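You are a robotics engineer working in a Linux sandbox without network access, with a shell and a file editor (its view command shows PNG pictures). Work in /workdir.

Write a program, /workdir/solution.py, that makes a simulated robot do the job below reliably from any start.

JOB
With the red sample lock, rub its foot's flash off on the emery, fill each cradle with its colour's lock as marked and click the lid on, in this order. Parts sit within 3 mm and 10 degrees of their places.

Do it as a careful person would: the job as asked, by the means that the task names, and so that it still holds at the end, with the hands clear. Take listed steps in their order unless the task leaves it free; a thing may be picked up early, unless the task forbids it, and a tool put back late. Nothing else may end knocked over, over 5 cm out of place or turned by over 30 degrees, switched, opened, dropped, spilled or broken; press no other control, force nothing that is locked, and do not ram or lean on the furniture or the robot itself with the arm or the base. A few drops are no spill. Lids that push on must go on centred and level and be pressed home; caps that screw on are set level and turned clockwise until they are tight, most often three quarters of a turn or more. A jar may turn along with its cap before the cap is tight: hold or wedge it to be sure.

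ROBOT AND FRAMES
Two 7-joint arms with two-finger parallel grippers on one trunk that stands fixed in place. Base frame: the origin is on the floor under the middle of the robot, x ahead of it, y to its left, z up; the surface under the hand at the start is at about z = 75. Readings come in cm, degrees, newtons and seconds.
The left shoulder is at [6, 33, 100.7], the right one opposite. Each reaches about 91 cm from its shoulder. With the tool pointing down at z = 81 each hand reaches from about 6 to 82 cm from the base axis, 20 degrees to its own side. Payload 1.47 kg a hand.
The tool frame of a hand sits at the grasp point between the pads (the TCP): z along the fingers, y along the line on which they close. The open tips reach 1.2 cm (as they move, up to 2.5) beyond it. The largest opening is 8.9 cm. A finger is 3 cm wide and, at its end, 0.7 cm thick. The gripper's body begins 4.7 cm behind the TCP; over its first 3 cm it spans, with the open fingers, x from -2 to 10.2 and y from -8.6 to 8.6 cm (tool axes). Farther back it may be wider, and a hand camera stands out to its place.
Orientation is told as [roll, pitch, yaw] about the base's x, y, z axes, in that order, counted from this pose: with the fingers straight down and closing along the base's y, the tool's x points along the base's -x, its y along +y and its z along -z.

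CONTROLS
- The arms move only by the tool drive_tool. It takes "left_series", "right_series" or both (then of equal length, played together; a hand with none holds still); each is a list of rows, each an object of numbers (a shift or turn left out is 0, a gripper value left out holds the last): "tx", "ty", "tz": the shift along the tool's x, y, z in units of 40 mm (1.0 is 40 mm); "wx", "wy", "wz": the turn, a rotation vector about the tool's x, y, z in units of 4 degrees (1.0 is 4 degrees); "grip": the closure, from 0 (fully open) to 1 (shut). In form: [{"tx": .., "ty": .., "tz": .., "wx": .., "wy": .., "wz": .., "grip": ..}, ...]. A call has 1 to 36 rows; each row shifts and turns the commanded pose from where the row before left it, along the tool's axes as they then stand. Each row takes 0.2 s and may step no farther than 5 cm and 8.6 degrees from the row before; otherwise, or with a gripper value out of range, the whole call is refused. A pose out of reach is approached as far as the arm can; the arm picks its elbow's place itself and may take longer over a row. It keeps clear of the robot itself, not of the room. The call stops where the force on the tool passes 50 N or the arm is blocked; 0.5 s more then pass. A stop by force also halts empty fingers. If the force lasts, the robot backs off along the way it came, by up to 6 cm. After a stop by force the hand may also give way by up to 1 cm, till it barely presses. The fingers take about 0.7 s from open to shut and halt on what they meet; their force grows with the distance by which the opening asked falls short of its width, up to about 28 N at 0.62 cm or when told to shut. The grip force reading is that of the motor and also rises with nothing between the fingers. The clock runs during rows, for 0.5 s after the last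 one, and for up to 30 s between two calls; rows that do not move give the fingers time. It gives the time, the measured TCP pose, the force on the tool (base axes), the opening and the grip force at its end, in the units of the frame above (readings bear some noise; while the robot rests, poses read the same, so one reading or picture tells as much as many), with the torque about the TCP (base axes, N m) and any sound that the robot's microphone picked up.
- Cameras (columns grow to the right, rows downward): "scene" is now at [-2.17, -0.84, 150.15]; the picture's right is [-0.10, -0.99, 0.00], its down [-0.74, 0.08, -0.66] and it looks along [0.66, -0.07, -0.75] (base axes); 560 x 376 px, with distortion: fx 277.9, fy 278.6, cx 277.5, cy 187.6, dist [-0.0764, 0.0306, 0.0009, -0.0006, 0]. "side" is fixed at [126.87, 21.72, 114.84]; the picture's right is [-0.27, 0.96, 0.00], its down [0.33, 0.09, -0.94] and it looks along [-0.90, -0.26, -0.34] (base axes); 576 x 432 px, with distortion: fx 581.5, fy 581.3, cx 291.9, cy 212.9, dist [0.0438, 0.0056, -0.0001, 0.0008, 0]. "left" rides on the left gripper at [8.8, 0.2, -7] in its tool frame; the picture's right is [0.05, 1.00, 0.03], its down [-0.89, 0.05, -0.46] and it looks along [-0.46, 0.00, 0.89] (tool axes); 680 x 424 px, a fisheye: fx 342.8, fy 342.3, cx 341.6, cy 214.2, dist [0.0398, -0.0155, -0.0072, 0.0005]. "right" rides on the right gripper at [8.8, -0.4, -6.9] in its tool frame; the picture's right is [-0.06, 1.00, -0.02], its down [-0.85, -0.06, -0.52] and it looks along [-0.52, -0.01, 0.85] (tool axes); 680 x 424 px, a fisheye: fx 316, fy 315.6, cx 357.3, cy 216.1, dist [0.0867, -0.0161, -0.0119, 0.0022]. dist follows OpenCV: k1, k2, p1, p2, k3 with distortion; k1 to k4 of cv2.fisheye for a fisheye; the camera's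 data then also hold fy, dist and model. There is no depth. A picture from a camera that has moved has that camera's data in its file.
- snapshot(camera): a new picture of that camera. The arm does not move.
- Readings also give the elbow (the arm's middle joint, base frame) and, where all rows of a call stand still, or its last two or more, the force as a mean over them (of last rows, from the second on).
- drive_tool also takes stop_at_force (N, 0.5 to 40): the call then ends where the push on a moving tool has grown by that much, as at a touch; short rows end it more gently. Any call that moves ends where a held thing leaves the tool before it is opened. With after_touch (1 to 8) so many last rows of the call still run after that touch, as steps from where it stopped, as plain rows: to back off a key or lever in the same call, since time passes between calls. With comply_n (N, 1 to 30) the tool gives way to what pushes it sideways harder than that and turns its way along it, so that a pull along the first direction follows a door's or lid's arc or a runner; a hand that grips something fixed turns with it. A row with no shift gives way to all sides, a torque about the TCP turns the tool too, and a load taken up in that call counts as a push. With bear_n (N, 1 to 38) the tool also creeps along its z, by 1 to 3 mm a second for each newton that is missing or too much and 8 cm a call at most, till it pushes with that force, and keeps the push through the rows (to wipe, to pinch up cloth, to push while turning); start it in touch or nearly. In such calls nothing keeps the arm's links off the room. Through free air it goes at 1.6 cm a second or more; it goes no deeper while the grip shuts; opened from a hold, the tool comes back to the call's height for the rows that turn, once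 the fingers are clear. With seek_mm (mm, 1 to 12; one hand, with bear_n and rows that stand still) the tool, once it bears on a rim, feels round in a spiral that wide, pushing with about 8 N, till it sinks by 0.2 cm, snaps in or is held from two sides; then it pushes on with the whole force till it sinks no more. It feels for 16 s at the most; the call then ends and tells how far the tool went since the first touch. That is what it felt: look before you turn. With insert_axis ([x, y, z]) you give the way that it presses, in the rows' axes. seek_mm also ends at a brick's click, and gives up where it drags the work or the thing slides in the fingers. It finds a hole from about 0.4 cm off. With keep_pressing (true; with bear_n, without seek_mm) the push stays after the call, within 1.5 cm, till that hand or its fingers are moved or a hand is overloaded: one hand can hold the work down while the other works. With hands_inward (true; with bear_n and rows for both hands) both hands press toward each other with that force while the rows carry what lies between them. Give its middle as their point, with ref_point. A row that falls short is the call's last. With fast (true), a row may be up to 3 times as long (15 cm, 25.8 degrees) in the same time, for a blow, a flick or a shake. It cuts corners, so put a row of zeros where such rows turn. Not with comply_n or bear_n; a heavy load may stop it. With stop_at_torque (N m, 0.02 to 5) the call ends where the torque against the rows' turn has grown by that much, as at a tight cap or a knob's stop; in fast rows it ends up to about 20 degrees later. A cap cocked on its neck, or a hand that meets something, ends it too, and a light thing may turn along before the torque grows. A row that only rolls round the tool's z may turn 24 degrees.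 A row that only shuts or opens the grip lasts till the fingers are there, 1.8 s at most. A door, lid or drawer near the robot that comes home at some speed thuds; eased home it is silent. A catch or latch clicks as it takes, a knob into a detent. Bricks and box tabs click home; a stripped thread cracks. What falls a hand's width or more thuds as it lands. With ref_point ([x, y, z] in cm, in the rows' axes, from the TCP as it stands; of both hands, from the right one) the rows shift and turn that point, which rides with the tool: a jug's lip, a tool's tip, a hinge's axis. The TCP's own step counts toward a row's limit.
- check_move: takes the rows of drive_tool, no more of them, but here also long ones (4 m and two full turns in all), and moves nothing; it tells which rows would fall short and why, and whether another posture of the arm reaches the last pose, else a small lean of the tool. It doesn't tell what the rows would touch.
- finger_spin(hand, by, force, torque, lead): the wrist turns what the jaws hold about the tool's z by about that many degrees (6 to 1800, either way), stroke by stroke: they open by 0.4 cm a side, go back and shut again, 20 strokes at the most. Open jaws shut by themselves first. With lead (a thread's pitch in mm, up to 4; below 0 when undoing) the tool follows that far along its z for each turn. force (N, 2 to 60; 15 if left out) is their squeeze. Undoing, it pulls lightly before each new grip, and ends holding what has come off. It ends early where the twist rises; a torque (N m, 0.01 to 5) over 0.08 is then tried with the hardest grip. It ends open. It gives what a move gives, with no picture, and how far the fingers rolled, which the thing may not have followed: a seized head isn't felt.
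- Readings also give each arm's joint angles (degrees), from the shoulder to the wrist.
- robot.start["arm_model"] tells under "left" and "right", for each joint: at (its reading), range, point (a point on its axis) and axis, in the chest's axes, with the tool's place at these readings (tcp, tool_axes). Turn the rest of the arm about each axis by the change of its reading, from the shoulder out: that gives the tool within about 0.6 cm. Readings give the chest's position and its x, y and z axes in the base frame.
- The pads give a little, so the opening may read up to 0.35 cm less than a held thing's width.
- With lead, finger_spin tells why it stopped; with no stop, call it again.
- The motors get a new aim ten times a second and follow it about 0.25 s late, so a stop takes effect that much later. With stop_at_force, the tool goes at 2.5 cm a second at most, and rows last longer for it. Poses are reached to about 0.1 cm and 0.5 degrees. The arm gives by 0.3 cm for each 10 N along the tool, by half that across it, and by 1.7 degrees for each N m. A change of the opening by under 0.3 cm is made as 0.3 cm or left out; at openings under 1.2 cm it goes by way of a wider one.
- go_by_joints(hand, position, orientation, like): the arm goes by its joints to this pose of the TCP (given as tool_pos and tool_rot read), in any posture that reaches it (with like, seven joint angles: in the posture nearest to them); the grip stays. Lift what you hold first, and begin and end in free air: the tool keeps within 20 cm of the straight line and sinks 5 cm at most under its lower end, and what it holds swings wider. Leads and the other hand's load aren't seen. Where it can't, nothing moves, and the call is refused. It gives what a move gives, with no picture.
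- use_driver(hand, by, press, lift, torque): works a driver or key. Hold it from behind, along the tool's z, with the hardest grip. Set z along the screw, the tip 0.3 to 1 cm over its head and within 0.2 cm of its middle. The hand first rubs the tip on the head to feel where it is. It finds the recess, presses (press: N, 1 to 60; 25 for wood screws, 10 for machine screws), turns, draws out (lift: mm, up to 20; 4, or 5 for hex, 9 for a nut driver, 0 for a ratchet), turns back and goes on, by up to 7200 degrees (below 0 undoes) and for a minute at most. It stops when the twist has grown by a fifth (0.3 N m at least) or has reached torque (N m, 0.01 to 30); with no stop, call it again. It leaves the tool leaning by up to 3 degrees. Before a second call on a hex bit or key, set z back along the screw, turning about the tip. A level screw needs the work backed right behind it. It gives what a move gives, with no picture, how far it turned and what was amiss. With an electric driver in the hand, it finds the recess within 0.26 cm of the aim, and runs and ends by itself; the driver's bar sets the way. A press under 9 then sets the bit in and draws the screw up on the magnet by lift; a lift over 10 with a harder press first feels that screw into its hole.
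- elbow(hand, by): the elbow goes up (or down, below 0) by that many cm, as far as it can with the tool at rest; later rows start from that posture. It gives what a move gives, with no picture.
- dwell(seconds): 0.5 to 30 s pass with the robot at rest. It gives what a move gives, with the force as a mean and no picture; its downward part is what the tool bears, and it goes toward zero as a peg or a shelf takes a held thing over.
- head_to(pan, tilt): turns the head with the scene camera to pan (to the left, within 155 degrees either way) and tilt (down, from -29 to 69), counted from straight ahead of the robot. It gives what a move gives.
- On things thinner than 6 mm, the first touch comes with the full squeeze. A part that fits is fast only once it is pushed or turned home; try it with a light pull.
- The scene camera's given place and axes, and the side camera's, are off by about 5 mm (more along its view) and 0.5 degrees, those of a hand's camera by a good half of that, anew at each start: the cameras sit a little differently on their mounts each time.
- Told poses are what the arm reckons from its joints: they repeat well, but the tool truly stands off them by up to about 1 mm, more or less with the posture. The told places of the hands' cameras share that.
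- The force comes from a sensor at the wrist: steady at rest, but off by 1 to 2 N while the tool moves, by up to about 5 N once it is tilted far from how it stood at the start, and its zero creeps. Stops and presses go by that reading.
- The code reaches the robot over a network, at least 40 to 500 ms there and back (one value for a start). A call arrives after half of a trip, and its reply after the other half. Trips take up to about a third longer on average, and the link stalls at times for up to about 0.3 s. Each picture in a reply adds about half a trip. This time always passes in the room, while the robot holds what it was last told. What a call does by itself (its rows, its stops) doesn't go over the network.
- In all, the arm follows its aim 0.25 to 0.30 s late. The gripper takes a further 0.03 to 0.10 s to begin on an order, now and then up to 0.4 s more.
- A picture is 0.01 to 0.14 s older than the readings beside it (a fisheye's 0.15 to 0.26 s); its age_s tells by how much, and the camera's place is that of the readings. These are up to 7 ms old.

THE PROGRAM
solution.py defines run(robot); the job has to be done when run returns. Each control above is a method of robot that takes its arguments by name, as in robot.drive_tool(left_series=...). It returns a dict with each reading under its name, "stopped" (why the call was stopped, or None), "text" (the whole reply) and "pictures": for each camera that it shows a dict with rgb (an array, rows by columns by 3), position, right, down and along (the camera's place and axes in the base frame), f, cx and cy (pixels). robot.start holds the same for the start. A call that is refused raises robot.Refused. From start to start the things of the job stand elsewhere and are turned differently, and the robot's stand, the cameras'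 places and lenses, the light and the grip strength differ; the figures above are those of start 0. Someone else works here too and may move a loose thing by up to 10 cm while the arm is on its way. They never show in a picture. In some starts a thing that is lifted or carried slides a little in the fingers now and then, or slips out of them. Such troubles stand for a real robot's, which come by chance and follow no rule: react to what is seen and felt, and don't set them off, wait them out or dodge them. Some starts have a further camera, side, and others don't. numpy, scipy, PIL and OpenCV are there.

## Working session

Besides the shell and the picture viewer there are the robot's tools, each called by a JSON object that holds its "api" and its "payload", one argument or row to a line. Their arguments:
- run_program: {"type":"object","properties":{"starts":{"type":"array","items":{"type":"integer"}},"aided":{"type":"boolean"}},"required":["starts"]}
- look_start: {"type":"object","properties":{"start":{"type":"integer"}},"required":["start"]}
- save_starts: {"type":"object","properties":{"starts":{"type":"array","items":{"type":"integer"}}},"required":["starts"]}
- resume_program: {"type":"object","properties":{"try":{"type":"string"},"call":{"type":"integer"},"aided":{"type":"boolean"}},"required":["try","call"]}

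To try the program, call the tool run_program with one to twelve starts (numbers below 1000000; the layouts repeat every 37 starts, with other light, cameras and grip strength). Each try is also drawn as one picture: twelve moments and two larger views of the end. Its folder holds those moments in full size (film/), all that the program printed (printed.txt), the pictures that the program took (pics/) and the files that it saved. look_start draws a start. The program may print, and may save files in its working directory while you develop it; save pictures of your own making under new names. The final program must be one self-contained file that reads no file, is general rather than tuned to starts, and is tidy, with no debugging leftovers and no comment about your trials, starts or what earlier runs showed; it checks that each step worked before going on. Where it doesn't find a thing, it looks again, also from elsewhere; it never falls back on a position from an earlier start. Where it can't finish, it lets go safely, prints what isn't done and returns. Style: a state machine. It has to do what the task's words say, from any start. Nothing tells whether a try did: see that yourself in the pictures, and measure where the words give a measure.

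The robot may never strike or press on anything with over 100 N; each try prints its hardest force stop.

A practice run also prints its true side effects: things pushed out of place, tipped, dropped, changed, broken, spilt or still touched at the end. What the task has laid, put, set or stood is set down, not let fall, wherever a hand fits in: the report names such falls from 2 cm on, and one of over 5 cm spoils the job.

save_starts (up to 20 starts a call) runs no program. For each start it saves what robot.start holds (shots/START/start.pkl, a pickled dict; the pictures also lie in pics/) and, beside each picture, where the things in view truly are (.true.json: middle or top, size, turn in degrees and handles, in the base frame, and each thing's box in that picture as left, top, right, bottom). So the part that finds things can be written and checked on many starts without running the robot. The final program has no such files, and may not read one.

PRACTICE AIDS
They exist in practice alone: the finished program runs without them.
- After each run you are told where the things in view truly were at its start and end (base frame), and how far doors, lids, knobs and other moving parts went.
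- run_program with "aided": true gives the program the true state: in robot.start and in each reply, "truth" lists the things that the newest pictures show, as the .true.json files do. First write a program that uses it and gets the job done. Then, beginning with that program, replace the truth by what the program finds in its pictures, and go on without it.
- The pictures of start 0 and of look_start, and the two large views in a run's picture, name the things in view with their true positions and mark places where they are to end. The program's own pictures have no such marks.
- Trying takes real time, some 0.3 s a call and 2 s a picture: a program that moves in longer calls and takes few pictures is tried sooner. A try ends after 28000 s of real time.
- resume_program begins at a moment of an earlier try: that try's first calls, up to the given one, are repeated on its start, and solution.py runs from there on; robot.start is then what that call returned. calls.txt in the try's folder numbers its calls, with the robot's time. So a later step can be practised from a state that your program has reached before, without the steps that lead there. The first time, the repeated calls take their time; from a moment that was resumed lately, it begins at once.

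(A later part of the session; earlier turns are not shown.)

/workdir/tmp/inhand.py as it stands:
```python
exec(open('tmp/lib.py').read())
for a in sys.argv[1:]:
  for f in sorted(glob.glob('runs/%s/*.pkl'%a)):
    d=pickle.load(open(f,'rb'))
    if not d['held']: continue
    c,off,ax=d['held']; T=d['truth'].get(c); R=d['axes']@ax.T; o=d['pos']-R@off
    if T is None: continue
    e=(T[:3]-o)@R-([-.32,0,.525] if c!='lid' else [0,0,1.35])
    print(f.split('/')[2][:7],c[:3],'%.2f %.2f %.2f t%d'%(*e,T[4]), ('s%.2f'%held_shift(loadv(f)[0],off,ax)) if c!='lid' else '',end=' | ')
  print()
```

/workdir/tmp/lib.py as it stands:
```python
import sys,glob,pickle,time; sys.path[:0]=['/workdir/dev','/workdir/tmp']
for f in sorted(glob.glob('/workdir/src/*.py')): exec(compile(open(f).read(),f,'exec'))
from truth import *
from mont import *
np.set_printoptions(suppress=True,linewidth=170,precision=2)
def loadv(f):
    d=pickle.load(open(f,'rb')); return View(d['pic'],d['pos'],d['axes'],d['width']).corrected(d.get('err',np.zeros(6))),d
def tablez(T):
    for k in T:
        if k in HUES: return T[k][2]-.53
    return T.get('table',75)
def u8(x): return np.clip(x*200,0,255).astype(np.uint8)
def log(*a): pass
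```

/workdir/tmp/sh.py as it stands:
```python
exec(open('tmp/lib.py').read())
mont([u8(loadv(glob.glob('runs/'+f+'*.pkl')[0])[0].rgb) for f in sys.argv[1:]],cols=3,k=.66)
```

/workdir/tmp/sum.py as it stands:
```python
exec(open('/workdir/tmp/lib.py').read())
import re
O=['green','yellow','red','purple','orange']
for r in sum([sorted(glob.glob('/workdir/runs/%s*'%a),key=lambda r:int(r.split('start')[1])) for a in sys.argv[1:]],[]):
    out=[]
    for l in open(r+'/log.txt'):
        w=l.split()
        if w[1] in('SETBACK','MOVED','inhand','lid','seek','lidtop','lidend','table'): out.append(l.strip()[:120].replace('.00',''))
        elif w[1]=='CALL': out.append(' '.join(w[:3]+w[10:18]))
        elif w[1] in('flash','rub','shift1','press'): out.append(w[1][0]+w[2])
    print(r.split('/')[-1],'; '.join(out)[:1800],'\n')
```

{"api": "run_program", "payload": {
  "starts": [2,3,4,8,9,10,11,12,13,14],
  "aided": true
}}

```text
start 2: the program ran to its end; ended at 796 s after 433 calls; force stops 0; side effects: none; picture: runs/021_start2/film.png
truly, at the start (base frame, cm): sample lock middle [67.7, 13.3, 76.4], turned -82.0 degrees; sample lock middle [65.3, 1.2, 76.4], turned -104.0 degrees; sample lock middle [55.1, -4.9, 76.4], turned 147.0 degrees; sample lock middle [73.7, 9.4, 76.4], turned -127.0 degrees; sample lock middle [69.1, 8.6, 76.4], turned -53.0 degrees; case lid middle [59.0, -22.1, 77.2], turned 104.0 degrees; yellow lock button middle [54.5, -5.9, 76.4], slid to -0.0 (shut 0.0, open 0.4); mug middle [48.5, -40.0, 80.6], turned 175.0 degrees; green lock button middle [66.4, 0.9, 76.4], slid to -0.0 (shut 0.0, open 0.4); lid middle [58.9, -50.8, 96.9], turned 50.0 degrees; sample plinth middle [73.5, -3.5, 76.8], turned -162.0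 degrees; bowl middle [68.1, -38.0, 78.1], turned 46.0 degrees; cord lock button middle [77.9, -18.0, 76.4], slid to -0.0 (shut 0.0, open 0.4); orange lock button middle [70.0, 9.3, 76.4], slid to -0.0 (shut 0.0, open 0.4); water bottle middle [58.9, -50.8, 86.5], turned 50.0 degrees; cord lock middle [79.0, -18.1, 76.4], turned -5.0 degrees
truly, at the end (base frame, cm): sample lock middle [73.7, -4.6, 77.8], turned 18.0 degrees; sample lock middle [79.1, -2.7, 77.8], turned 17.0 degrees; sample lock middle [76.6, -3.7, 77.8], turned 17.0 degrees; sample lock middle [71.0, -5.4, 77.8], turned 18.0 degrees; sample lock middle [68.6, -6.2, 77.8], turned 18.0 degrees; case lid middle [73.5, -3.6, 77.5], turned -162.0 degrees; lid middle [58.9, -50.8, 96.9], turned 50.0 degrees; mug middle [48.5, -40.0, 80.6], turned 175.0 degrees; water bottle middle [58.9, -50.8, 86.5], turned 50.0 degrees
truly, parts that move: yellow lock button slides from 0 (shut) to 4 (open) mm: -0 at the start, -0 to -0 on the way, -0 at the end; green lock button slides from 0 (shut) to 4 (open) mm: -0 at the start, -0 to -0 on the way, -0 at the end; cord lock button slides from 0 (shut) to 4 (open) mm: -0 at the start, -0 to -0 on the way, -0 at the end; orange lock button slides from 0 (shut) to 4 (open) mm: -0 at the start, -0 to -0 on the way, -0 at the end; red lock button slides from 0 (shut) to 4 (open) mm: -0 at the start, -0 to -0 on the way, -0 at the end; purple lock button slides from 0 (shut) to 4 (open) mm: -0 at the start, -0 to -0 on the way, -0 at the end

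start 3: the program ran to its end; ended at 910 s after 424 calls; force stops 0; side effects: none; picture: runs/021_start3/film.png
truly, at the start (base frame, cm): sample lock middle [68.2, 13.1, 75.4], turned -61.0 degrees; sample lock middle [58.0, -1.5, 75.4], turned -149.0 degrees; sample lock middle [50.9, 2.6, 75.4], turned -178.0 degrees; sample lock middle [52.8, 5.6, 75.4], turned 177.0 degrees; sample lock middle [56.2, 9.3, 75.4], turned -50.0 degrees; case lid middle [44.1, -15.0, 76.2], turned -16.0 degrees; yellow lock button middle [50.9, 1.5, 75.4], slid to -0.0 (shut 0.0, open 0.4); orange lock button middle [57.1, 10.0, 75.4], slid to -0.0 (shut 0.0, open 0.4); purple lock button middle [52.8, 4.5, 75.4], slid to -0.0 (shut 0.0, open 0.4); green lock button middle [58.6, -2.5, 75.4], slid to -0.0 (shut 0.0, open 0.4); sample plinth middle [65.9, -1.4, 75.8], turned -110.0 degrees; mug middle [49.2, -39.2, 79.5], turned 152.0 degrees; red lock button middle [69.2, 13.7, 75.4], slid to -0.0 (shut 0.0, open 0.4); lid middle [59.5, -48.4, 95.9], turned 70.0 degrees; cord lock middle [74.5, -14.9, 75.4], turned 1.0 degrees; bowl middle [64.8, -37.0, 77.0], turned 21.0 degrees
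truly, at the end (base frame, cm): sample lock middle [66.8, -1.9, 76.9], turned 70.0 degrees; sample lock middle [68.6, 3.4, 76.9], turned 70.0 degrees; sample lock middle [67.7, 0.7, 76.9], turned 70.0 degrees; sample lock middle [65.7, -4.6, 76.9], turned 70.0 degrees; sample lock middle [64.8, -7.2, 76.9], turned 70.0 degrees; case lid middle [65.9, -1.7, 76.6], turned -110.0 degrees; lid middle [59.5, -48.4, 95.9], turned 70.0 degrees; mug middle [49.2, -39.2, 79.5], turned 152.0 degrees; water bottle middle [59.5, -48.4, 85.5], turned 70.0 degrees
truly, parts that move: yellow lock button slides from 0 (shut) to 4 (open) mm: -0 at the start, -0 to -0 on the way, -0 at the end; orange lock button slides from 0 (shut) to 4 (open) mm: -0 at the start, -0 to -0 on the way, -0 at the end; purple lock button slides from 0 (shut) to 4 (open) mm: -0 at the start, -0 to -0 on the way, -0 at the end; green lock button slides from 0 (shut) to 4 (open) mm: -0 at the start, -0 to -0 on the way, -0 at the end; red lock button slides from 0 (shut) to 4 (open) mm: -0 at the start, -0 to -0 on the way, -0 at the end; cord lock button slides from 0 (shut) to 4 (open) mm: -0 at the start, -0 to -0 on the way, -0 at the end

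start 4: the program ran to its end; ended at 883 s after 393 calls; force stops 0; side effects: none; picture: runs/021_start4/film.png
truly, at the start (base frame, cm): sample lock middle [54.3, 45.6, 76.4], turned -55.0 degrees; sample lock middle [43.7, 29.5, 76.4], turned -79.0 degrees; sample lock middle [46.1, 18.5, 76.4], turned -160.0 degrees; sample lock middle [48.8, 47.2, 76.4], turned -139.0 degrees; sample lock middle [44.3, 36.6, 76.4], turned -24.0 degrees; case lid middle [52.7, 9.4, 77.2], turned 102.0 degrees; yellow lock button middle [46.4, 17.4, 76.4], slid to -0.0 (shut 0.0, open 0.4); purple lock button middle [49.5, 46.4, 76.4], slid to -0.0 (shut 0.0, open 0.4); orange lock button middle [44.7, 37.7, 76.4], slid to -0.0 (shut 0.0, open 0.4); emery pad middle [50.7, 55.6, 76.5], turned -127.0 degrees; red lock button middle [55.2, 46.2, 76.4], slid to -0.0 (shut 0.0, open 0.4); mug middle [64.9, -8.8, 80.5], turned -139.0 degrees; sample plinth middle [55.5, 34.3, 76.8], turned -42.0 degrees; green lock button middle [44.8, 29.7, 76.4], slid to -0.0 (shut 0.0, open 0.4); lid middle [77.8, -9.5, 96.8], turned 91.0 degrees; bowl middle [74.2, 4.4, 78.2], turned 34.0 degrees
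truly, at the end (base frame, cm): sample lock middle [56.3, 35.0, 77.8], turned 138.0 degrees; sample lock middle [51.9, 38.8, 77.8], turned 138.0 degrees; sample lock middle [54.1, 36.9, 77.8], turned 138.0 degrees; sample lock middle [58.3, 33.2, 77.8], turned 138.0 degrees; sample lock middle [60.5, 31.3, 77.8], turned 138.0 degrees; case lid middle [55.6, 34.3, 77.5], turned -42.0 degrees; green lock button middle [51.2, 38.0, 77.8], slid to -0.0 (shut 0.0, open 0.4); emery pad middle [50.7, 55.6, 76.5], turned -127.0 degrees; yellow lock button middle [53.3, 36.0, 77.8], slid to -0.0 (shut 0.0, open 0.4); red lock button middle [55.5, 34.2, 77.8], slid to -0.0 (shut 0.0, open 0.4); sample plinth middle [55.6, 34.3, 76.8], turned -42.0 degrees; purple lock button middle [57.6, 32.3, 77.8], slid to -0.0 (shut 0.0, open 0.4); orange lock button middle [59.7, 30.4, 77.8], slid to -0.0 (shut 0.0, open 0.4)
truly, parts that move: yellow lock button slides from 0 (shut) to 4 (open) mm: -0 at the start, -0 to -0 on the way, -0 at the end; purple lock button slides from 0 (shut) to 4 (open) mm: -0 at the start, -0 to -0 on the way, -0 at the end; orange lock button slides from 0 (shut) to 4 (open) mm: -0 at the start, -0 to -0 on the way, -0 at the end; red lock button slides from 0 (shut) to 4 (open) mm: -0 at the start, -0 to -0 on the way, -0 at the end; green lock button slides from 0 (shut) to 4 (open) mm: -0 at the start, -0 to -0 on the way, -0 at the end; cord lock button slides from 0 (shut) to 4 (open) mm: -0 at the start, -0 to -0 on the way, -0 at the end

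start 8: the program ran to its end; ended at 900 s after 419 calls; force stops 0; side effects: none; picture: runs/021_start8/film.png
truly, at the start (base frame, cm): sample lock middle [69.8, 6.6, 76.5], turned -78.0 degrees; sample lock middle [67.5, -8.4, 76.5], turned -118.0 degrees; sample lock middle [57.8, -7.9, 76.5], turned 142.0 degrees; sample lock middle [73.4, 4.4, 76.5], turned -169.0 degrees; sample lock middle [67.3, 1.7, 76.5], turned -40.0 degrees; case lid middle [51.5, -20.3, 77.3], turned 152.0 degrees; yellow lock button middle [57.1, -8.8, 76.5], slid to -0.0 (shut 0.0, open 0.4); mug middle [53.0, -47.2, 81.1], turned -162.0 degrees; lid middle [58.9, -58.8, 97.0], turned 74.0 degrees; green lock button middle [68.5, -8.9, 76.5], slid to -0.0 (shut 0.0, open 0.4)
truly, at the end (base frame, cm): sample lock middle [75.3, -11.9, 78.0], turned 65.0 degrees; sample lock middle [77.8, -6.7, 78.0], turned 65.0 degrees; sample lock middle [76.4, -9.4, 78.0], turned 65.0 degrees; sample lock middle [74.2, -14.4, 78.0], turned 65.0 degrees; sample lock middle [73.0, -17.0, 78.0], turned 65.0 degrees; case lid middle [74.5, -11.5, 77.7], turned -115.0 degrees; lid middle [58.9, -58.8, 97.0], turned 74.0 degrees; mug middle [53.0, -47.2, 81.1], turned -162.0 degrees; water bottle middle [58.9, -58.8, 86.6], turned 74.0 degrees
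truly, parts that move: yellow lock button slides from 0 (shut) to 4 (open) mm: -0 at the start, -0 to -0 on the way, -0 at the end; green lock button slides from 0 (shut) to 4 (open) mm: -0 at the start, -0 to -0 on the way, -0 at the end; orange lock button slides from 0 (shut) to 4 (open) mm: -0 at the start, -0 to -0 on the way, -0 at the end; red lock button slides from 0 (shut) to 4 (open) mm: -0 at the start, -0 to -0 on the way, -0 at the end; purple lock button slides from 0 (shut) to 4 (open) mm: -0 at the start, -0 to -0 on the way, -0 at the end; cord lock button slides from 0 (shut) to 4 (open) mm: -0 at the start, -0 to -0 on the way, -0 at the end

start 9: the program ran to its end; ended at 650 s after 307 calls; force stops 0; side effects: none; picture: runs/021_start9/film.png
truly, at the start (base frame, cm): sample lock middle [57.2, 46.5, 76.3], turned -70.0 degrees; sample lock middle [51.0, 26.1, 76.3], turned -53.0 degrees; sample lock middle [47.6, 32.0, 76.3], turned -162.0 degrees; sample lock middle [62.0, 46.4, 76.3], turned -95.0 degrees; sample lock middle [49.8, 40.2, 76.3], turned -29.0 degrees; case lid middle [43.9, 13.0, 77.1], turned -133.0 degrees; orange lock button middle [50.3, 41.2, 76.3], slid to -0.0 (shut 0.0, open 0.4); emery pad middle [55.1, 55.5, 76.5], turned -66.0 degrees; red lock button middle [58.2, 46.9, 76.3], slid to -0.0 (shut 0.0, open 0.4); lid middle [75.9, -8.7, 96.8], turned 80.0 degrees; yellow lock button middle [48.0, 30.9, 76.3], slid to -0.0 (shut 0.0, open 0.4); mug middle [61.9, -9.2, 80.2], turned 176.0 degrees; sample plinth middle [57.6, 34.6, 76.7], turned -83.0 degrees; purple lock button middle [63.1, 46.3, 76.3], slid to -0.0 (shut 0.0, open 0.4); green lock button middle [51.9, 26.8, 76.3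], slid to -0.0 (shut 0.0, open 0.4); water bottle middle [75.9, -8.7, 86.4], turned 80.0 degrees
truly, at the end (base frame, cm): sample lock middle [58.6, 34.7, 77.8], turned 97.0 degrees; sample lock middle [58.0, 40.3, 77.8], turned 96.0 degrees; sample lock middle [58.3, 37.6, 77.8], turned 96.0 degrees; sample lock middle [58.9, 31.9, 77.8], turned 97.0 degrees; sample lock middle [59.4, 29.2, 77.8], turned 97.0 degrees; case lid middle [57.7, 34.6, 77.5], turned 97.0 degrees; green lock button middle [56.9, 40.2, 77.8], slid to -0.0 (shut 0.0, open 0.4); yellow lock button middle [57.2, 37.5, 77.8], slid to -0.0 (shut 0.0, open 0.4); emery pad middle [55.1, 55.5, 76.5], turned -66.0 degrees; red lock button middle [57.5, 34.6, 77.8], slid to -0.0 (shut 0.0, open 0.4); purple lock button middle [57.8, 31.7, 77.8], slid to -0.0 (shut 0.0, open 0.4); sample plinth middle [57.7, 34.6, 76.7], turned -83.0 degrees; orange lock button middle [58.2, 29.1, 77.8], slid to -0.0 (shut 0.0, open 0.4)
truly, parts that move: orange lock button slides from 0 (shut) to 4 (open) mm: -0 at the start, -0 to -0 on the way, -0 at the end; red lock button slides from 0 (shut) to 4 (open) mm: -0 at the start, -0 to -0 on the way, -0 at the end; yellow lock button slides from 0 (shut) to 4 (open) mm: -0 at the start, -0 to -0 on the way, -0 at the end; purple lock button slides from 0 (shut) to 4 (open) mm: -0 at the start, -0 to -0 on the way, -0 at the end; green lock button slides from 0 (shut) to 4 (open) mm: -0 at the start, -0 to -0 on the way, -0 at the end; cord lock button slides from 0 (shut) to 4 (open) mm: -0 at the start, -0 to -0 on the way, -0 at the end

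start 10: the program ran to its end; ended at 916 s after 496 calls; force stops 0; side effects: none; picture: runs/021_start10/film.png
truly, at the start (base frame, cm): sample lock middle [66.2, 16.9, 75.6], turned -43.0 degrees; sample lock middle [62.6, -9.5, 75.6], turned -130.0 degrees; sample lock middle [51.9, -3.5, 75.6], turned 153.0 degrees; sample lock middle [75.9, 11.4, 75.6], turned -153.0 degrees; sample lock middle [59.3, 7.7, 75.6], turned -24.0 degrees; case lid middle [53.2, -14.4, 76.4], turned 109.0 degrees; orange lock button middle [59.8, 8.8, 75.6], slid to -0.0 (shut 0.0, open 0.4); yellow lock button middle [51.4, -4.5, 75.6], slid to -0.0 (shut 0.0, open 0.4); red lock button middle [67.0, 17.7, 75.6], slid to -0.0 (shut 0.0, open 0.4); mug middle [49.5, -34.2, 79.5], turned -171.0 degrees; sample plinth middle [68.5, -0.7, 76.0], turned -89.0 degrees; lid middle [57.4, -47.6, 96.0], turned 63.0 degrees; purple lock button middle [76.4, 10.4, 75.6], slid to -0.0 (shut 0.0, open 0.4)
truly, at the end (base frame, cm): sample lock middle [69.8, -0.5, 77.0], turned 91.0 degrees; sample lock middle [69.7, 5.3, 77.0], turned 90.0 degrees; sample lock middle [69.7, 2.5, 77.0], turned 90.0 degrees; sample lock middle [69.8, -3.2, 77.0], turned 91.0 degrees; sample lock middle [69.8, -6.1, 77.0], turned 90.0 degrees; case lid middle [68.9, -0.4, 76.7], turned 90.0 degrees; lid middle [57.4, -47.6, 96.0], turned 63.0 degrees; water bottle middle [57.4, -47.6, 85.7], turned 63.0 degrees; mug middle [49.5, -34.2, 79.5], turned -171.0 degrees
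truly, parts that move: orange lock button slides from 0 (shut) to 4 (open) mm: -0 at the start, -0 to -0 on the way, -0 at the end; yellow lock button slides from 0 (shut) to 4 (open) mm: -0 at the start, -0 to -0 on the way, -0 at the end; red lock button slides from 0 (shut) to 4 (open) mm: -0 at the start, -0 to -0 on the way, -0 at the end; purple lock button slides from 0 (shut) to 4 (open) mm: -0 at the start, -0 to -0 on the way, -0 at the end; cord lock button slides from 0 (shut) to 4 (open) mm: -0 at the start, -0 to -0 on the way, -0 at the end; green lock button slides from 0 (shut) to 4 (open) mm: -0 at the start, -0 to -0 on the way, -0 at the end

start 11: the program ran to its end; ended at 764 s after 355 calls; force stops 0; side effects: none; picture: runs/021_start11/film.png
truly, at the start (base frame, cm): sample lock middle [71.9, 24.0, 74.6], turned -58.0 degrees; sample lock middle [65.8, 9.9, 74.6], turned -88.0 degrees; sample lock middle [59.6, 1.8, 74.6], turned 155.0 degrees; sample lock middle [73.2, 18.6, 74.6], turned -121.0 degrees; sample lock middle [68.9, 13.5, 74.6], turned -27.0 degrees; case lid middle [55.5, -10.8, 75.4], turned -30.0 degrees; yellow lock button middle [59.1, 0.7, 74.6], slid to -0.0 (shut 0.0, open 0.4); orange lock button middle [69.4, 14.5, 74.6], slid to -0.0 (shut 0.0, open 0.4); green lock button middle [66.9, 9.9, 74.6], slid to -0.0 (shut 0.0, open 0.4); red lock button middle [72.9, 24.6, 74.6], slid to -0.0 (shut 0.0, open 0.4); mug middle [57.0, -34.4, 78.7], turned -145.0 degrees; purple lock button middle [74.1, 18.0, 74.6], slid to -0.0 (shut 0.0, open 0.4); lid middle [64.2, -42.4, 95.0], turned 99.0 degrees; sample plinth middle [73.4, 4.4, 75.0], turned -123.0 degrees; cord lock button middle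 [79.5, -9.9, 74.6], slid to -0.0 (shut 0.0, open 0.4); water bottle middle [64.2, -42.4, 84.7], turned 99.0 degrees
truly, at the end (base frame, cm): sample lock middle [72.6, 23.9, 74.6], turned -52.0 degrees; sample lock middle [65.8, 9.9, 74.6], turned -88.0 degrees; sample lock middle [59.6, 1.8, 74.6], turned 155.0 degrees; sample lock middle [73.2, 18.6, 74.6], turned -121.0 degrees; sample lock middle [68.9, 13.5, 74.6], turned -27.0 degrees; case lid middle [55.5, -10.8, 75.4], turned -30.0 degrees; lid middle [64.2, -42.4, 95.0], turned 99.0 degrees; mug middle [57.0, -34.4, 78.7], turned -145.0 degrees; water bottle middle [64.2, -42.4, 84.7], turned 99.0 degrees
truly, parts that move: yellow lock button slides from 0 (shut) to 4 (open) mm: -0 at the start, -0 to -0 on the way, -0 at the end; orange lock button slides from 0 (shut) to 4 (open) mm: -0 at the start, -0 to -0 on the way, -0 at the end; green lock button slides from 0 (shut) to 4 (open) mm: -0 at the start, -0 to -0 on the way, -0 at the end; red lock button slides from 0 (shut) to 4 (open) mm: -0 at the start, -0 to -0 on the way, -0 at the end; purple lock button slides from 0 (shut) to 4 (open) mm: -0 at the start, -0 to -0 on the way, -0 at the end; cord lock button slides from 0 (shut) to 4 (open) mm: -0 at the start, -0 to -0 on the way, -0 at the end
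rub: the emery is no longer where it was
rub: the emery is no longer where it was
rub: the emery is no longer where it was
rub: the emery is no longer where it was
rub: the emery is no longer where it was
rub: the emery is no longer where it was
rub: the emery is no longer where it was
rub: the emery is no longer where it was
rub: the emery is no longer where it was
Not done: rubbing the red lock's flash off, filling the red cradle, filling the orange cradle, filling the yellow cradle, filling the green cradle, filling the purple cradle, clicking the lid on

start 12: the program ran to its end; ended at 944 s after 506 calls; force stops 0; side effects: none; picture: runs/021_start12/film.png
truly, at the start (base frame, cm): sample lock middle [60.0, 10.5, 74.9], turned -73.0 degrees; sample lock middle [57.1, 6.3, 74.9], turned -114.0 degrees; sample lock middle [59.0, 2.3, 74.9], turned 138.0 degrees; sample lock middle [64.6, 3.9, 74.9], turned -179.0 degrees; sample lock middle [74.0, 9.8, 74.9], turned -15.0 degrees; case lid middle [48.8, -9.7, 75.7], turned 140.0 degrees; mug middle [42.5, -37.8, 79.4], turned 159.0 degrees; yellow lock button middle [58.3, 1.5, 74.9], slid to -0.0 (shut 0.0, open 0.4); green lock button middle [58.1, 5.8, 74.9], slid to -0.0 (shut 0.0, open 0.4); red lock button middle [61.1, 10.9, 74.9], slid to -0.0 (shut 0.0, open 0.4); bowl middle [62.1, -35.2, 76.7], turned 23.0 degrees; purple lock button middle [64.6, 2.7, 74.9], slid to -0.0 (shut 0.0, open 0.4); sample plinth middle [67.9, -2.1, 75.3], turned -128.0 degrees; lid middle [54.7, -49.3, 95.4], turned 51.0 degrees; cord lock middle [73.6, -17.3, 74.9], turned -5.0 degrees; water bottle middle [54.7, -49.3, 85.0], turned 51.0 degrees
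truly, at the end (base frame, cm): sample lock middle [68.8, -2.7, 76.3], turned 52.0 degrees; sample lock middle [72.2, 1.7, 76.3], turned 51.0 degrees; sample lock middle [70.5, -0.4, 76.3], turned 52.0 degrees; sample lock middle [67.0, -4.8, 76.3], turned 51.0 degrees; sample lock middle [65.2, -7.2, 76.3], turned 52.0 degrees; case lid middle [68.0, -2.1, 76.0], turned -128.0 degrees; lid middle [54.7, -49.3, 95.4], turned 51.0 degrees; mug middle [42.5, -37.8, 79.4], turned 159.0 degrees; water bottle middle [54.7, -49.3, 85.0], turned 51.0 degrees
truly, parts that move: yellow lock button slides from 0 (shut) to 4 (open) mm: -0 at the start, -0 to -0 on the way, -0 at the end; green lock button slides from 0 (shut) to 4 (open) mm: -0 at the start, -0 to -0 on the way, -0 at the end; red lock button slides from 0 (shut) to 4 (open) mm: -0 at the start, -0 to -0 on the way, -0 at the end; purple lock button slides from 0 (shut) to 4 (open) mm: -0 at the start, -0 to -0 on the way, -0 at the end; orange lock button slides from 0 (shut) to 4 (open) mm: -0 at the start, -0 to -0 on the way, -0 at the end; cord lock button slides from 0 (shut) to 4 (open) mm: -0 at the start, -0 to -0 on the way, -0 at the end
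fill: the green lock has slid in the fingers

start 13: the program ran to its end; ended at 408 s after 234 calls; force stops 0; side effects: none; picture: runs/021_start13/film.png
truly, at the start (base frame, cm): sample lock middle [70.3, 23.3, 75.1], turned -60.0 degrees; sample lock middle [57.8, 8.8, 75.1], turned -104.0 degrees; sample lock middle [60.9, 7.4, 75.1], turned 128.0 degrees; sample lock middle [66.1, 12.4, 75.1], turned 177.0 degrees; sample lock middle [60.4, 12.7, 75.1], turned -46.0 degrees; case lid middle [52.4, -14.5, 75.9], turned 178.0 degrees; orange lock button middle [61.2, 13.5, 75.1], slid to -0.0 (shut 0.0, open 0.4); green lock button middle [58.9, 8.5, 75.1], slid to -0.0 (shut 0.0, open 0.4); yellow lock button middle [60.0, 6.7, 75.1], slid to -0.0 (shut 0.0, open 0.4); red lock button middle [71.3, 23.9, 75.1], slid to -0.0 (shut 0.0, open 0.4); purple lock button middle [66.0, 11.3, 75.1], slid to -0.0 (shut 0.0, open 0.4); lid middle [53.9, -41.6, 95.5], turned 64.0 degrees; mug middle [44.2, -37.0, 79.6], turned -130.0 degrees; sample plinth middle [65.6, 3.5, 75.5], turned -138.0 degrees; bowl middle [61.5, -28.6, 76.8], turned 92.0 degrees; water bottle middle [53.9, -41.6, 85.2], turned 64.0 degrees
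truly, at the end (base frame, cm): sample lock middle [70.3, 23.1, 75.1], turned -58.0 degrees; sample lock middle [57.8, 8.8, 75.1], turned -104.0 degrees; sample lock middle [60.9, 7.4, 75.1], turned 128.0 degrees; sample lock middle [66.1, 12.4, 75.1], turned 177.0 degrees; sample lock middle [60.4, 12.7, 75.1], turned -46.0 degrees; case lid middle [52.4, -14.5, 75.9], turned 178.0 degrees; lid middle [53.9, -41.6, 95.5], turned 64.0 degrees; mug middle [44.2, -37.0, 79.6], turned -130.0 degrees; water bottle middle [53.9, -41.6, 85.2], turned 64.0 degrees
truly, parts that move: orange lock button slides from 0 (shut) to 4 (open) mm: -0 at the start, -0 to -0 on the way, -0 at the end; green lock button slides from 0 (shut) to 4 (open) mm: -0 at the start, -0 to -0 on the way, -0 at the end; yellow lock button slides from 0 (shut) to 4 (open) mm: -0 at the start, -0 to -0 on the way, -0 at the end; red lock button slides from 0 (shut) to 4 (open) mm: -0 at the start, -0 to -0 on the way, -0 at the end; purple lock button slides from 0 (shut) to 4 (open) mm: -0 at the start, -0 to -0 on the way, -0 at the end; cord lock button slides from 0 (shut) to 4 (open) mm: -0 at the start, -0 to -0 on the way, -0 at the end
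rub: the emery is no longer where it was
rub: the emery is no longer where it was
rub: the emery is no longer where it was
rub: the emery is no longer where it was
rub: the emery is no longer where it was
rub: the emery is no longer where it was
Not done: rubbing the red lock's flash off, filling the red cradle, filling the orange cradle, filling the yellow cradle, filling the green cradle, filling the purple cradle, clicking the lid on

start 14: the program ran to its end; ended at 1199 s after 615 calls; force stops 0; side effects: none; picture: runs/021_start14/film.png
truly, at the start (base frame, cm): sample lock middle [70.2, 6.5, 76.4], turned -53.0 degrees; sample lock middle [64.8, -4.7, 76.4], turned -122.0 degrees; sample lock middle [56.8, -10.9, 76.4], turned 117.0 degrees; sample lock middle [68.1, 0.7, 76.4], turned -168.0 degrees; sample lock middle [60.0, -7.0, 76.4], turned -40.0 degrees; case lid middle [53.2, -33.4, 77.2], turned 72.0 degrees; lid middle [56.6, -60.6, 96.8], turned 64.0 degrees; bowl middle [64.6, -48.3, 78.2], turned 88.0 degrees; mug middle [48.6, -54.3, 80.4], turned -149.0 degrees; water bottle middle [56.6, -60.6, 86.5], turned 64.0 degrees; cord lock button middle [74.0, -28.8, 76.4], slid to -0.0 (shut 0.0, open 0.4); cord lock middle [73.7, -44.7, 76.4], turned 136.0 degrees; cord lock middle [75.1, -28.9, 76.4], turned -5.0 degrees; springless cord lock middle [77.4, -36.5, 76.4], turned -94.0 degrees; cord lock middle [74.6, -49.4, 76.4], turned 144.0 degrees; orange lock button middle [60.8, -6.1, 76.4], slid to -0.0 (shut 0.0, open 0.4)
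truly, at the end (base frame, cm): sample lock middle [71.1, -14.0, 77.8], turned 36.0 degrees; sample lock middle [75.9, -11.0, 77.8], turned 34.0 degrees; sample lock middle [73.5, -12.5, 77.8], turned 35.0 degrees; sample lock middle [68.8, -15.7, 77.8], turned 34.0 degrees; sample lock middle [66.6, -17.2, 77.8], turned 34.0 degrees; case lid middle [70.6, -13.3, 77.5], turned -146.0 degrees; lid middle [56.6, -60.6, 96.8], turned 64.0 degrees; mug middle [48.6, -54.3, 80.4], turned -149.0 degrees; water bottle middle [56.6, -60.6, 86.5], turned 64.0 degrees; bowl middle [64.6, -48.3, 78.2], turned 88.0 degrees
truly, parts that move: cord lock button slides from 0 (shut) to 4 (open) mm: -0 at the start, -0 to -0 on the way, -0 at the end; orange lock button slides from 0 (shut) to 4 (open) mm: -0 at the start, -0 to -0 on the way, -0 at the end; yellow lock button slides from 0 (shut) to 4 (open) mm: -0 at the start, -0 to -0 on the way, -0 at the end; green lock button slides from 0 (shut) to 4 (open) mm: -0 at the start, -0 to -0 on the way, -0 at the end; purple lock button slides from 0 (shut) to 4 (open) mm: -0 at the start, -0 to -0 on the way, -0 at the end; red lock button slides from 0 (shut) to 4 (open) mm: -0 at the start, -0 to -0 on the way, -0 at the end
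fill: the plinth is no longer where it was
fill: the plinth is no longer where it was
press: the lid did not click on
```

```bash
cd /workdir; python3 tmp/sum.py 021 | cut -c1-1300; grep -h -E "rubq|second emery" runs/021_start{11,13,8,14}/log.txt | head -40
```

```text
021_start2 #4 table 75.88 -0.14; r-0.47; f0.30; r-0.43; r-0.58; f0.25; r-0.40; r-0.53; f0.04; r-0.46; f0.03; s-0.03; #37 MOVED red [69.90 13.50 76.40 8 90] [55.90 -10.40 76.40 60 90]; s-0.05; #44 MOVED green [65.30 1.20 76.40 -14 90] [55.90 -10.30 76.40 59 90]; s-0.07; s0.25; #56 MOVED purple [73.70 9.40 76.40 -37 90] [55.90 -10.30 76.40 60 90]; s-0.09; #63 inhand [-0.02 -0.01 0] 0.44 0.74; #63 lid 0.17; #63 lidtop 0.11; p10; p16; #63 CALL snap; p24 

021_start3 #5 table 74.94 -0.09; r-0.53; f0.57; r-0.60; f0.49; r-0.65; f0.27; r-0.61; f0.02; r-0.57; f0.02; #39 MOVED yellow [50.90 2.60 75.40 -88 90] [43.60 -4.40 75.50 1 90]; s-0.01; s-0.05; s-0.07; s-0.11; s0.01; #66 inhand [0.07 0.03 0] -0.07 0.76; #66 lid 0.42; #66 seek [-0.42 0.10 0.11]; #66 lidtop 0.10; p10; #66 CALL snap; p16 

021_start4 #5 table 75.80 -0.09; r-0.49; f0.37; r-0.47; f0.38; r-0.47; f0.33; r-0.55; f0.03; r-0.49; f0.05; s-0.01; s0.05; s-0.19; s-0.19; s0.01; #64 inhand [0.01 -0.04 0] -0.21 0.50; #64 lid 0.13; #64 lidtop 0.14; #64 CALL snap; p10 

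021_start8 #9 table 76.03 -0.11; #13 MOVED red [69.80 6.60 76.50 12 90] [51.20 -11.90 76.50 0 90]; r-0.10; r-0.20; r-0.25; r-0.27; r-0.32; r-0.36; f0.24; r-0.13; r-0.25; r-0.30; r-0.32; r-0.37; r-0.38; f0.05; r-0.22; r-0.29; r-0.36; r-0.41; r-0.46; f0.05; s0.01; s-0.13; #45 MOVED green [67.50 -8.40 76.50 -28 90] [51.30 -11.80 76.50 0 90]; s0.11; s-0.01; #57 MOVED purple [73.40 4.40 76.50 -79 90] [51.20 -11.90 76.50 0 90]; s0.01; #64 inhand [0.02 -0.03 0] 0.02 0.76; #64 lid 0.47; #64 seek [-0.28 0.10 0.13]; #64 lidtop 0.10; p10; #64 CALL snap; p16 

021_start9 #5 table 75.81 -0.10; r-0.29; r-0.37; r-0.39; r-0.46; f0.07; r-0.32; r-0.41; r-0.48; f0.02; s-0.11; s-0.03; s-0.17; #36 MOVED red [57.80 46.80 76.30 21 90] [40.20 19.40 76.30 30 90]; s-0.09; s-0.11; #48 inhand [-0.01 0.02 0] -0.13 0.78; #48 lid 0.15; #48 lidtop 0.13; p10; #48 CALL snap; p16 

021_start10 #7 table 75.03 -0.02; r-0.56; f0.58; r-0.66; f0.53; r-0.55; f0.48; r-0.57; f0.37; r-0.50; f0.04; r-0.54; f0.09; s-0.07; s0.07; s0.03; s0.11; #67 MOVED purple [75.90 11.40 75.60 -63 90] [53.40 -1.90 75.60 0 90]; s0.05; #75 inhand [0.06 -0.03 0] 0.48 0.70; #75 lid 0.62; #75 seek [0.24 -0.30 0.12]; #75 lidtop 0.12; p10; p16; #75 CALL snap; p24 

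021_start11 #5 table 74.08 -0.16; #9 SETBACK rub the emery is no longer where it was; #14 SETBACK rub the emery is no longer where it was; #19 SETBACK rub the emery is no longer where it was; r-0.61; f0.39; #30 SETBACK rub the emery is no longer where it was; #35 SETBACK rub the emery is no longer where it was; #40 SETBACK rub the emery is no longer where it was; #45 SETBACK rub the emery is no longer where it was; #50 SETBACK rub the emery is no longer where it was; #55 SETBACK rub the emery is no longer where it was 

021_start12 #7 table 74.37 0.02; r-0.61; f0.45; r-0.57; f0.49; r-0.70; f0.39; r-0.69; f0.39; r-0.58; f0.04; r-0.57; f0.04; s-0.53; #47 SETBACK fill the green lock has slid in the fingers; s-0.25; s-0.39; s-0.03; s0.05; #74 MOVED orange [74 9.80 74.90 76 90] [48.40 -0.70 74.90 0 90]; s-0.09; #83 inhand [0 -0.01 0] -0.12 0.39; #83 lid 0.18; #83 lidtop 0.12; p10; #83 CALL snap; p16 

021_start13 #8 table 74.49 -0.15; #12 SETBACK rub the emery is no longer where it was; #17 SETBACK rub the emery is no longer where it was; #22 SETBACK rub the emery is no longer where it was; #27 SETBACK rub the emery is no longer where it was; #32 SETBACK rub the emery is no longer where it was; #37 SETBACK rub the emery is no longer where it was 

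021_start14 #5 table 75.73 -0.14; #9 MOVED red [70.20 6.50 76.40 37 90] [54.10 -15.90 76.40 0 90]; r-0.53; f0.49; r-0.46; f0.31; r-0.49; f0.43; r-0.55; f0.23; r-0.55; f0.04; r-0.41; r-0.42; r-0.43; r-0.41; r-0.42; r-0.40; f0.06; s0.23; s-0.19; s0.15; #64 MOVED green [64.80 -4.70 76.40 -32 90] [59.20 -8 76.40 0 90]; #66 SETBACK fill the plinth is no longer where it was; #71 SETBACK fill the plinth is no longer where it was; s0.31; s-0.17; #86 inhand [-0.14 -0.01 0] -0.60 0.66; #86 lid 0.58; #86 seek [0.01 0.11 0.17]; #86 lidtop 0.32; #86 SETBACK press the lid did not click on; #87 MOVED orange [66 -17.30 77.80 122 90] [66.40 -17.20 77.80 124 90]; #91 inhand [0.06 -0.05 0] 0.32 0.71; #91 lid 0.16; #91 lidtop 0.30; p10; p16; #91 CALL snap; p24 

#8 rubq [48.30 93.60 -80.00 73.20 -26.60 -14.60 114.10] 3.60 2.20 [1.15 1.32 4.16]
#9 second emery [0.04 -0.02 0.00 0.08] 0.00
#13 rubq [47.60 93.60 -82.00 70.40 -38.60 -13.60 126.50] 3.42 2.20 [1.16 1.32 4.16]
#14 second emery [-0.04 0.02 0.00 -0.07] 0.00
#18 rubq [47.50 94.30 -84.10 69.20 -44.00 -13.80 134.00] 3.48 2.20 [1.15 1.32 4.16]
#19 second emery [-0.06 0.03 0.00 0.03] 0.00
#23 rubq [49.70 93.20 -83.90 68.50 -54.90 -12.10 144.10] 2.88 2.20 [-0.95 1.32 4.16]
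#24 second emery [-0.10 -0.06 0.00 -0.02] 0.40
#29 rubq [48.40 93.70 -80.20 73.30 -27.40 -14.80 115.00] 3.51 2.20 [1.15 1.32 4.16]
#30 second emery [0.05 0.01 0.00 0.27] 0.09
#34 rubq [48.00 94.90 -83.80 71.00 -38.00 -14.80 128.40] 3.35 2.20 [1.15 1.32 4.16]
#35 second emery [-0.05 0.02 0.00 0.05] 0.00
#39 rubq [47.60 94.20 -83.90 69.60 -43.30 -14.00 132.90] 3.51 2.20 [1.15 1.32 4.16]
#40 second emery [-0.02 0.04 0.00 -0.17] 0.05
#44 rubq [46.90 94.00 -84.80 67.40 -50.10 -13.80 140.10] 3.57 2.20 [1.15 1.32 4.16]
#45 second emery [-0.03 0.02 0.00 0.10] 0.00
#49 rubq [46.70 94.70 -86.20 66.00 -55.00 -13.80 146.40] 3.31 2.20 [1.15 1.32 4.16]
#50 second emery [-0.04 0.07 0.00 -0.01] 0.05
#54 rubq [46.60 94.10 -85.00 66.70 -52.10 -13.80 142.30] 3.40 2.20 [1.15 1.32 4.16]
#55 second emery [-0.07 0.02 0.00 0.13] 0.05
#11 rubq [56.10 96.50 -89.60 75.50 -58.60 -16.60 153.30] 3.55 2.11 [1.33 -0.27 4.16]
#12 second emery [-0.17 0.04 0.00 -13.41] 0.00
#16 rubq [60.60 95.70 -83.70 87.90 -29.60 -18.90 121.40] 3.54 2.20 [1.30 1.42 4.16]
#17 second emery [0.08 0.37 0.00 -1.67] 0.04
#21 rubq [60.50 95.40 -83.40 88.20 -28.60 -19.30 120.20] 3.66 2.20 [1.32 1.42 4.16]
#22 second emery [0.10 0.41 0.00 -1.68] 0.00
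#26 rubq [60.70 96.10 -84.30 87.50 -31.00 -18.30 123.90] 3.60 2.20 [1.31 1.42 4.16]
#27 second emery [0.22 0.57 0.00 -4.15] 0.00
#31 rubq [60.90 95.60 -83.50 88.60 -27.80 -19.40 120.00] 3.77 2.20 [1.30 1.41 4.16]
#32 second emery [-0.02 -0.05 0.00 -1.74] 0.00
#36 rubq [60.80 95.60 -83.20 88.50 -27.50 -18.70 119.50] 3.65 2.20 [1.32 1.43 4.16]
#37 second emery [0.11 0.41 0.00 -2.15] 0.00
#14 rubq [-8.20 88.00 64.50 65.50 0.80 -17.50 -71.70] 3.45 1.09 [5.69 2.34 4.16]
#15 second emery [-0.03 0.03 0.00 -0.10] 0.74
#20 rubq [-8.60 88.90 65.90 65.60 0.30 -17.80 -72.70] 3.48 1.09 [5.69 2.34 4.16]
#21 second emery [-0.08 -0.04 0.00 -0.09] 0.73
#26 rubq [-8.20 88.30 65.40 65.70 1.10 -18.50 -72.80] 3.76 1.09 [5.69 2.34 4.16]
#27 second emery [-0.06 -0.01 0.00 -0.16] 0.76
#12 rubq [51.70 73.50 -48.80 64.50 -67.90 16.50 127.00] 3.42 2.20 [1.53 0.53 4.16]
#13 second emery [0.07 0.27 0.00 0.39] 0.36
```

```bash
cd /workdir && python3 tmp/inhand.py 021_start12 021_start14 021_start2 2>&1 | cut -c1-150 | grep -v "_take" | head -50; grep -h -E "second plinth|placed|seated" runs/021_start14/log.txt | tr '\n' ';'; echo; grep -h seated runs/021*/log.txt | awk '{print $4}' | sort -n | head -12 | tr '\n' ' '; grep -h placed runs/021*/log.txt | awk '{print $4}' | sort -n | tr '\n' ' ';  grep -h "second plinth" runs/021*/log.txt | awk '{print $NF}' | sort -n | tr '\n' ' '; python3 tmp/sh.py 021_start11/009 021_start13/012 021_start13/017 021_start14/066 021_start14/071 021_start12/047
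```

```text
011_rub red 0.04 0.16 0.08 t11 s-0.03 | 017_rub red 0.07 0.10 0.03 t12 s0.11 | 023_rub red -0.02 0.11 0.04 t11 s-0.01 | 029_rub red -0.03 0.21 0.04 t1
013_rub red 0.22 -0.15 -0.08 t11 s0.27 | 019_rub red 0.19 -0.14 -0.12 t11 s0.31 | 025_rub red 0.10 -0.12 -0.19 t10 s0.31 | 031_rub red 0.15 -0.06 -0.1
008_rub red -0.00 -0.02 -0.07 t11 s0.03 | 014_rub red -0.03 -0.06 -0.06 t11 s0.07 | 020_rub red -0.01 -0.06 -0.02 t11 s0.01 | 026_rub red -0.00 -0.07 
#49 second plinth [0.10 -0.10 0.00 -0.04] 0.34;#49 placed red 0.64;#51 seated red 0.50;#54 second plinth [0.01 0.10 0.00 0.14] 0.57;#54 placed yellow 0.45;#56 seated red 0.47;#56 seated yellow 0.64;#59 second plinth [0.10 -0.10 0.00 0.04] 0.49;#59 placed orange 0.63;#61 seated red 0.50;#61 seated yellow 0.64;#61 seated orange 0.52;#66 second plinth [0.09 -0.21 0.00 -0.15] 0.30;#68 seated red 0.69;#68 seated yellow 0.57;#68 seated orange 0.37;#71 second plinth [0.05 -0.41 0.00 -0.26] 0.23;#73 seated red 0.73;#73 seated yellow 0.65;#73 seated orange 0.43;#76 second plinth [-0.03 -0.25 0.00 -0.17] 0.35;#76 placed green 0.46;#78 seated red 0.49;#78 seated yellow 0.52;#78 seated orange 0.51;#78 seated green 0.24;#81 second plinth [-0.02 -0.02 0.00 -0.03] 0.60;#81 placed purple 0.45;#83 seated red 0.37;#83 seated yellow 0.54;#83 seated orange 0.32;#83 seated green 0.33;#83 seated purple 0.75;#88 seated red 0.63;#88 seated yellow 0.53;#88 seated orange 0.51;#88 seated green 0.40;#88 seated purple 0.55;
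-0.01 -0.00 0.09 0.10 0.11 0.11 0.11 0.12 0.13 0.13 0.15 0.15 0.24 0.25 0.27 0.27 0.27 0.27 0.27 0.27 0.27 0.28 0.28 0.28 0.29 0.29 0.29 0.29 0.29 0.29 0.29 0.30 0.30 0.31 0.32 0.37 0.43 0.44 0.44 0.45 0.45 0.45 0.46 0.46 0.46 0.46 0.47 0.47 0.47 0.47 0.63 0.64 0.23 0.30 0.34 0.35 0.35 0.49 0.49 0.53 0.54 0.55 0.56 0.57 0.57 0.57 0.60 0.60 0.61 0.61 0.62 0.63 0.64 0.64 0.64 0.64 0.65 0.65 0.65 0.65 0.66 0.66 0.66 0.67 0.67 0.67 0.67 0.68 0.68 0.69 0.69 0.70 0.70 0.70 0.70 0.71 0.72 0.73 0.73 0.75 
```

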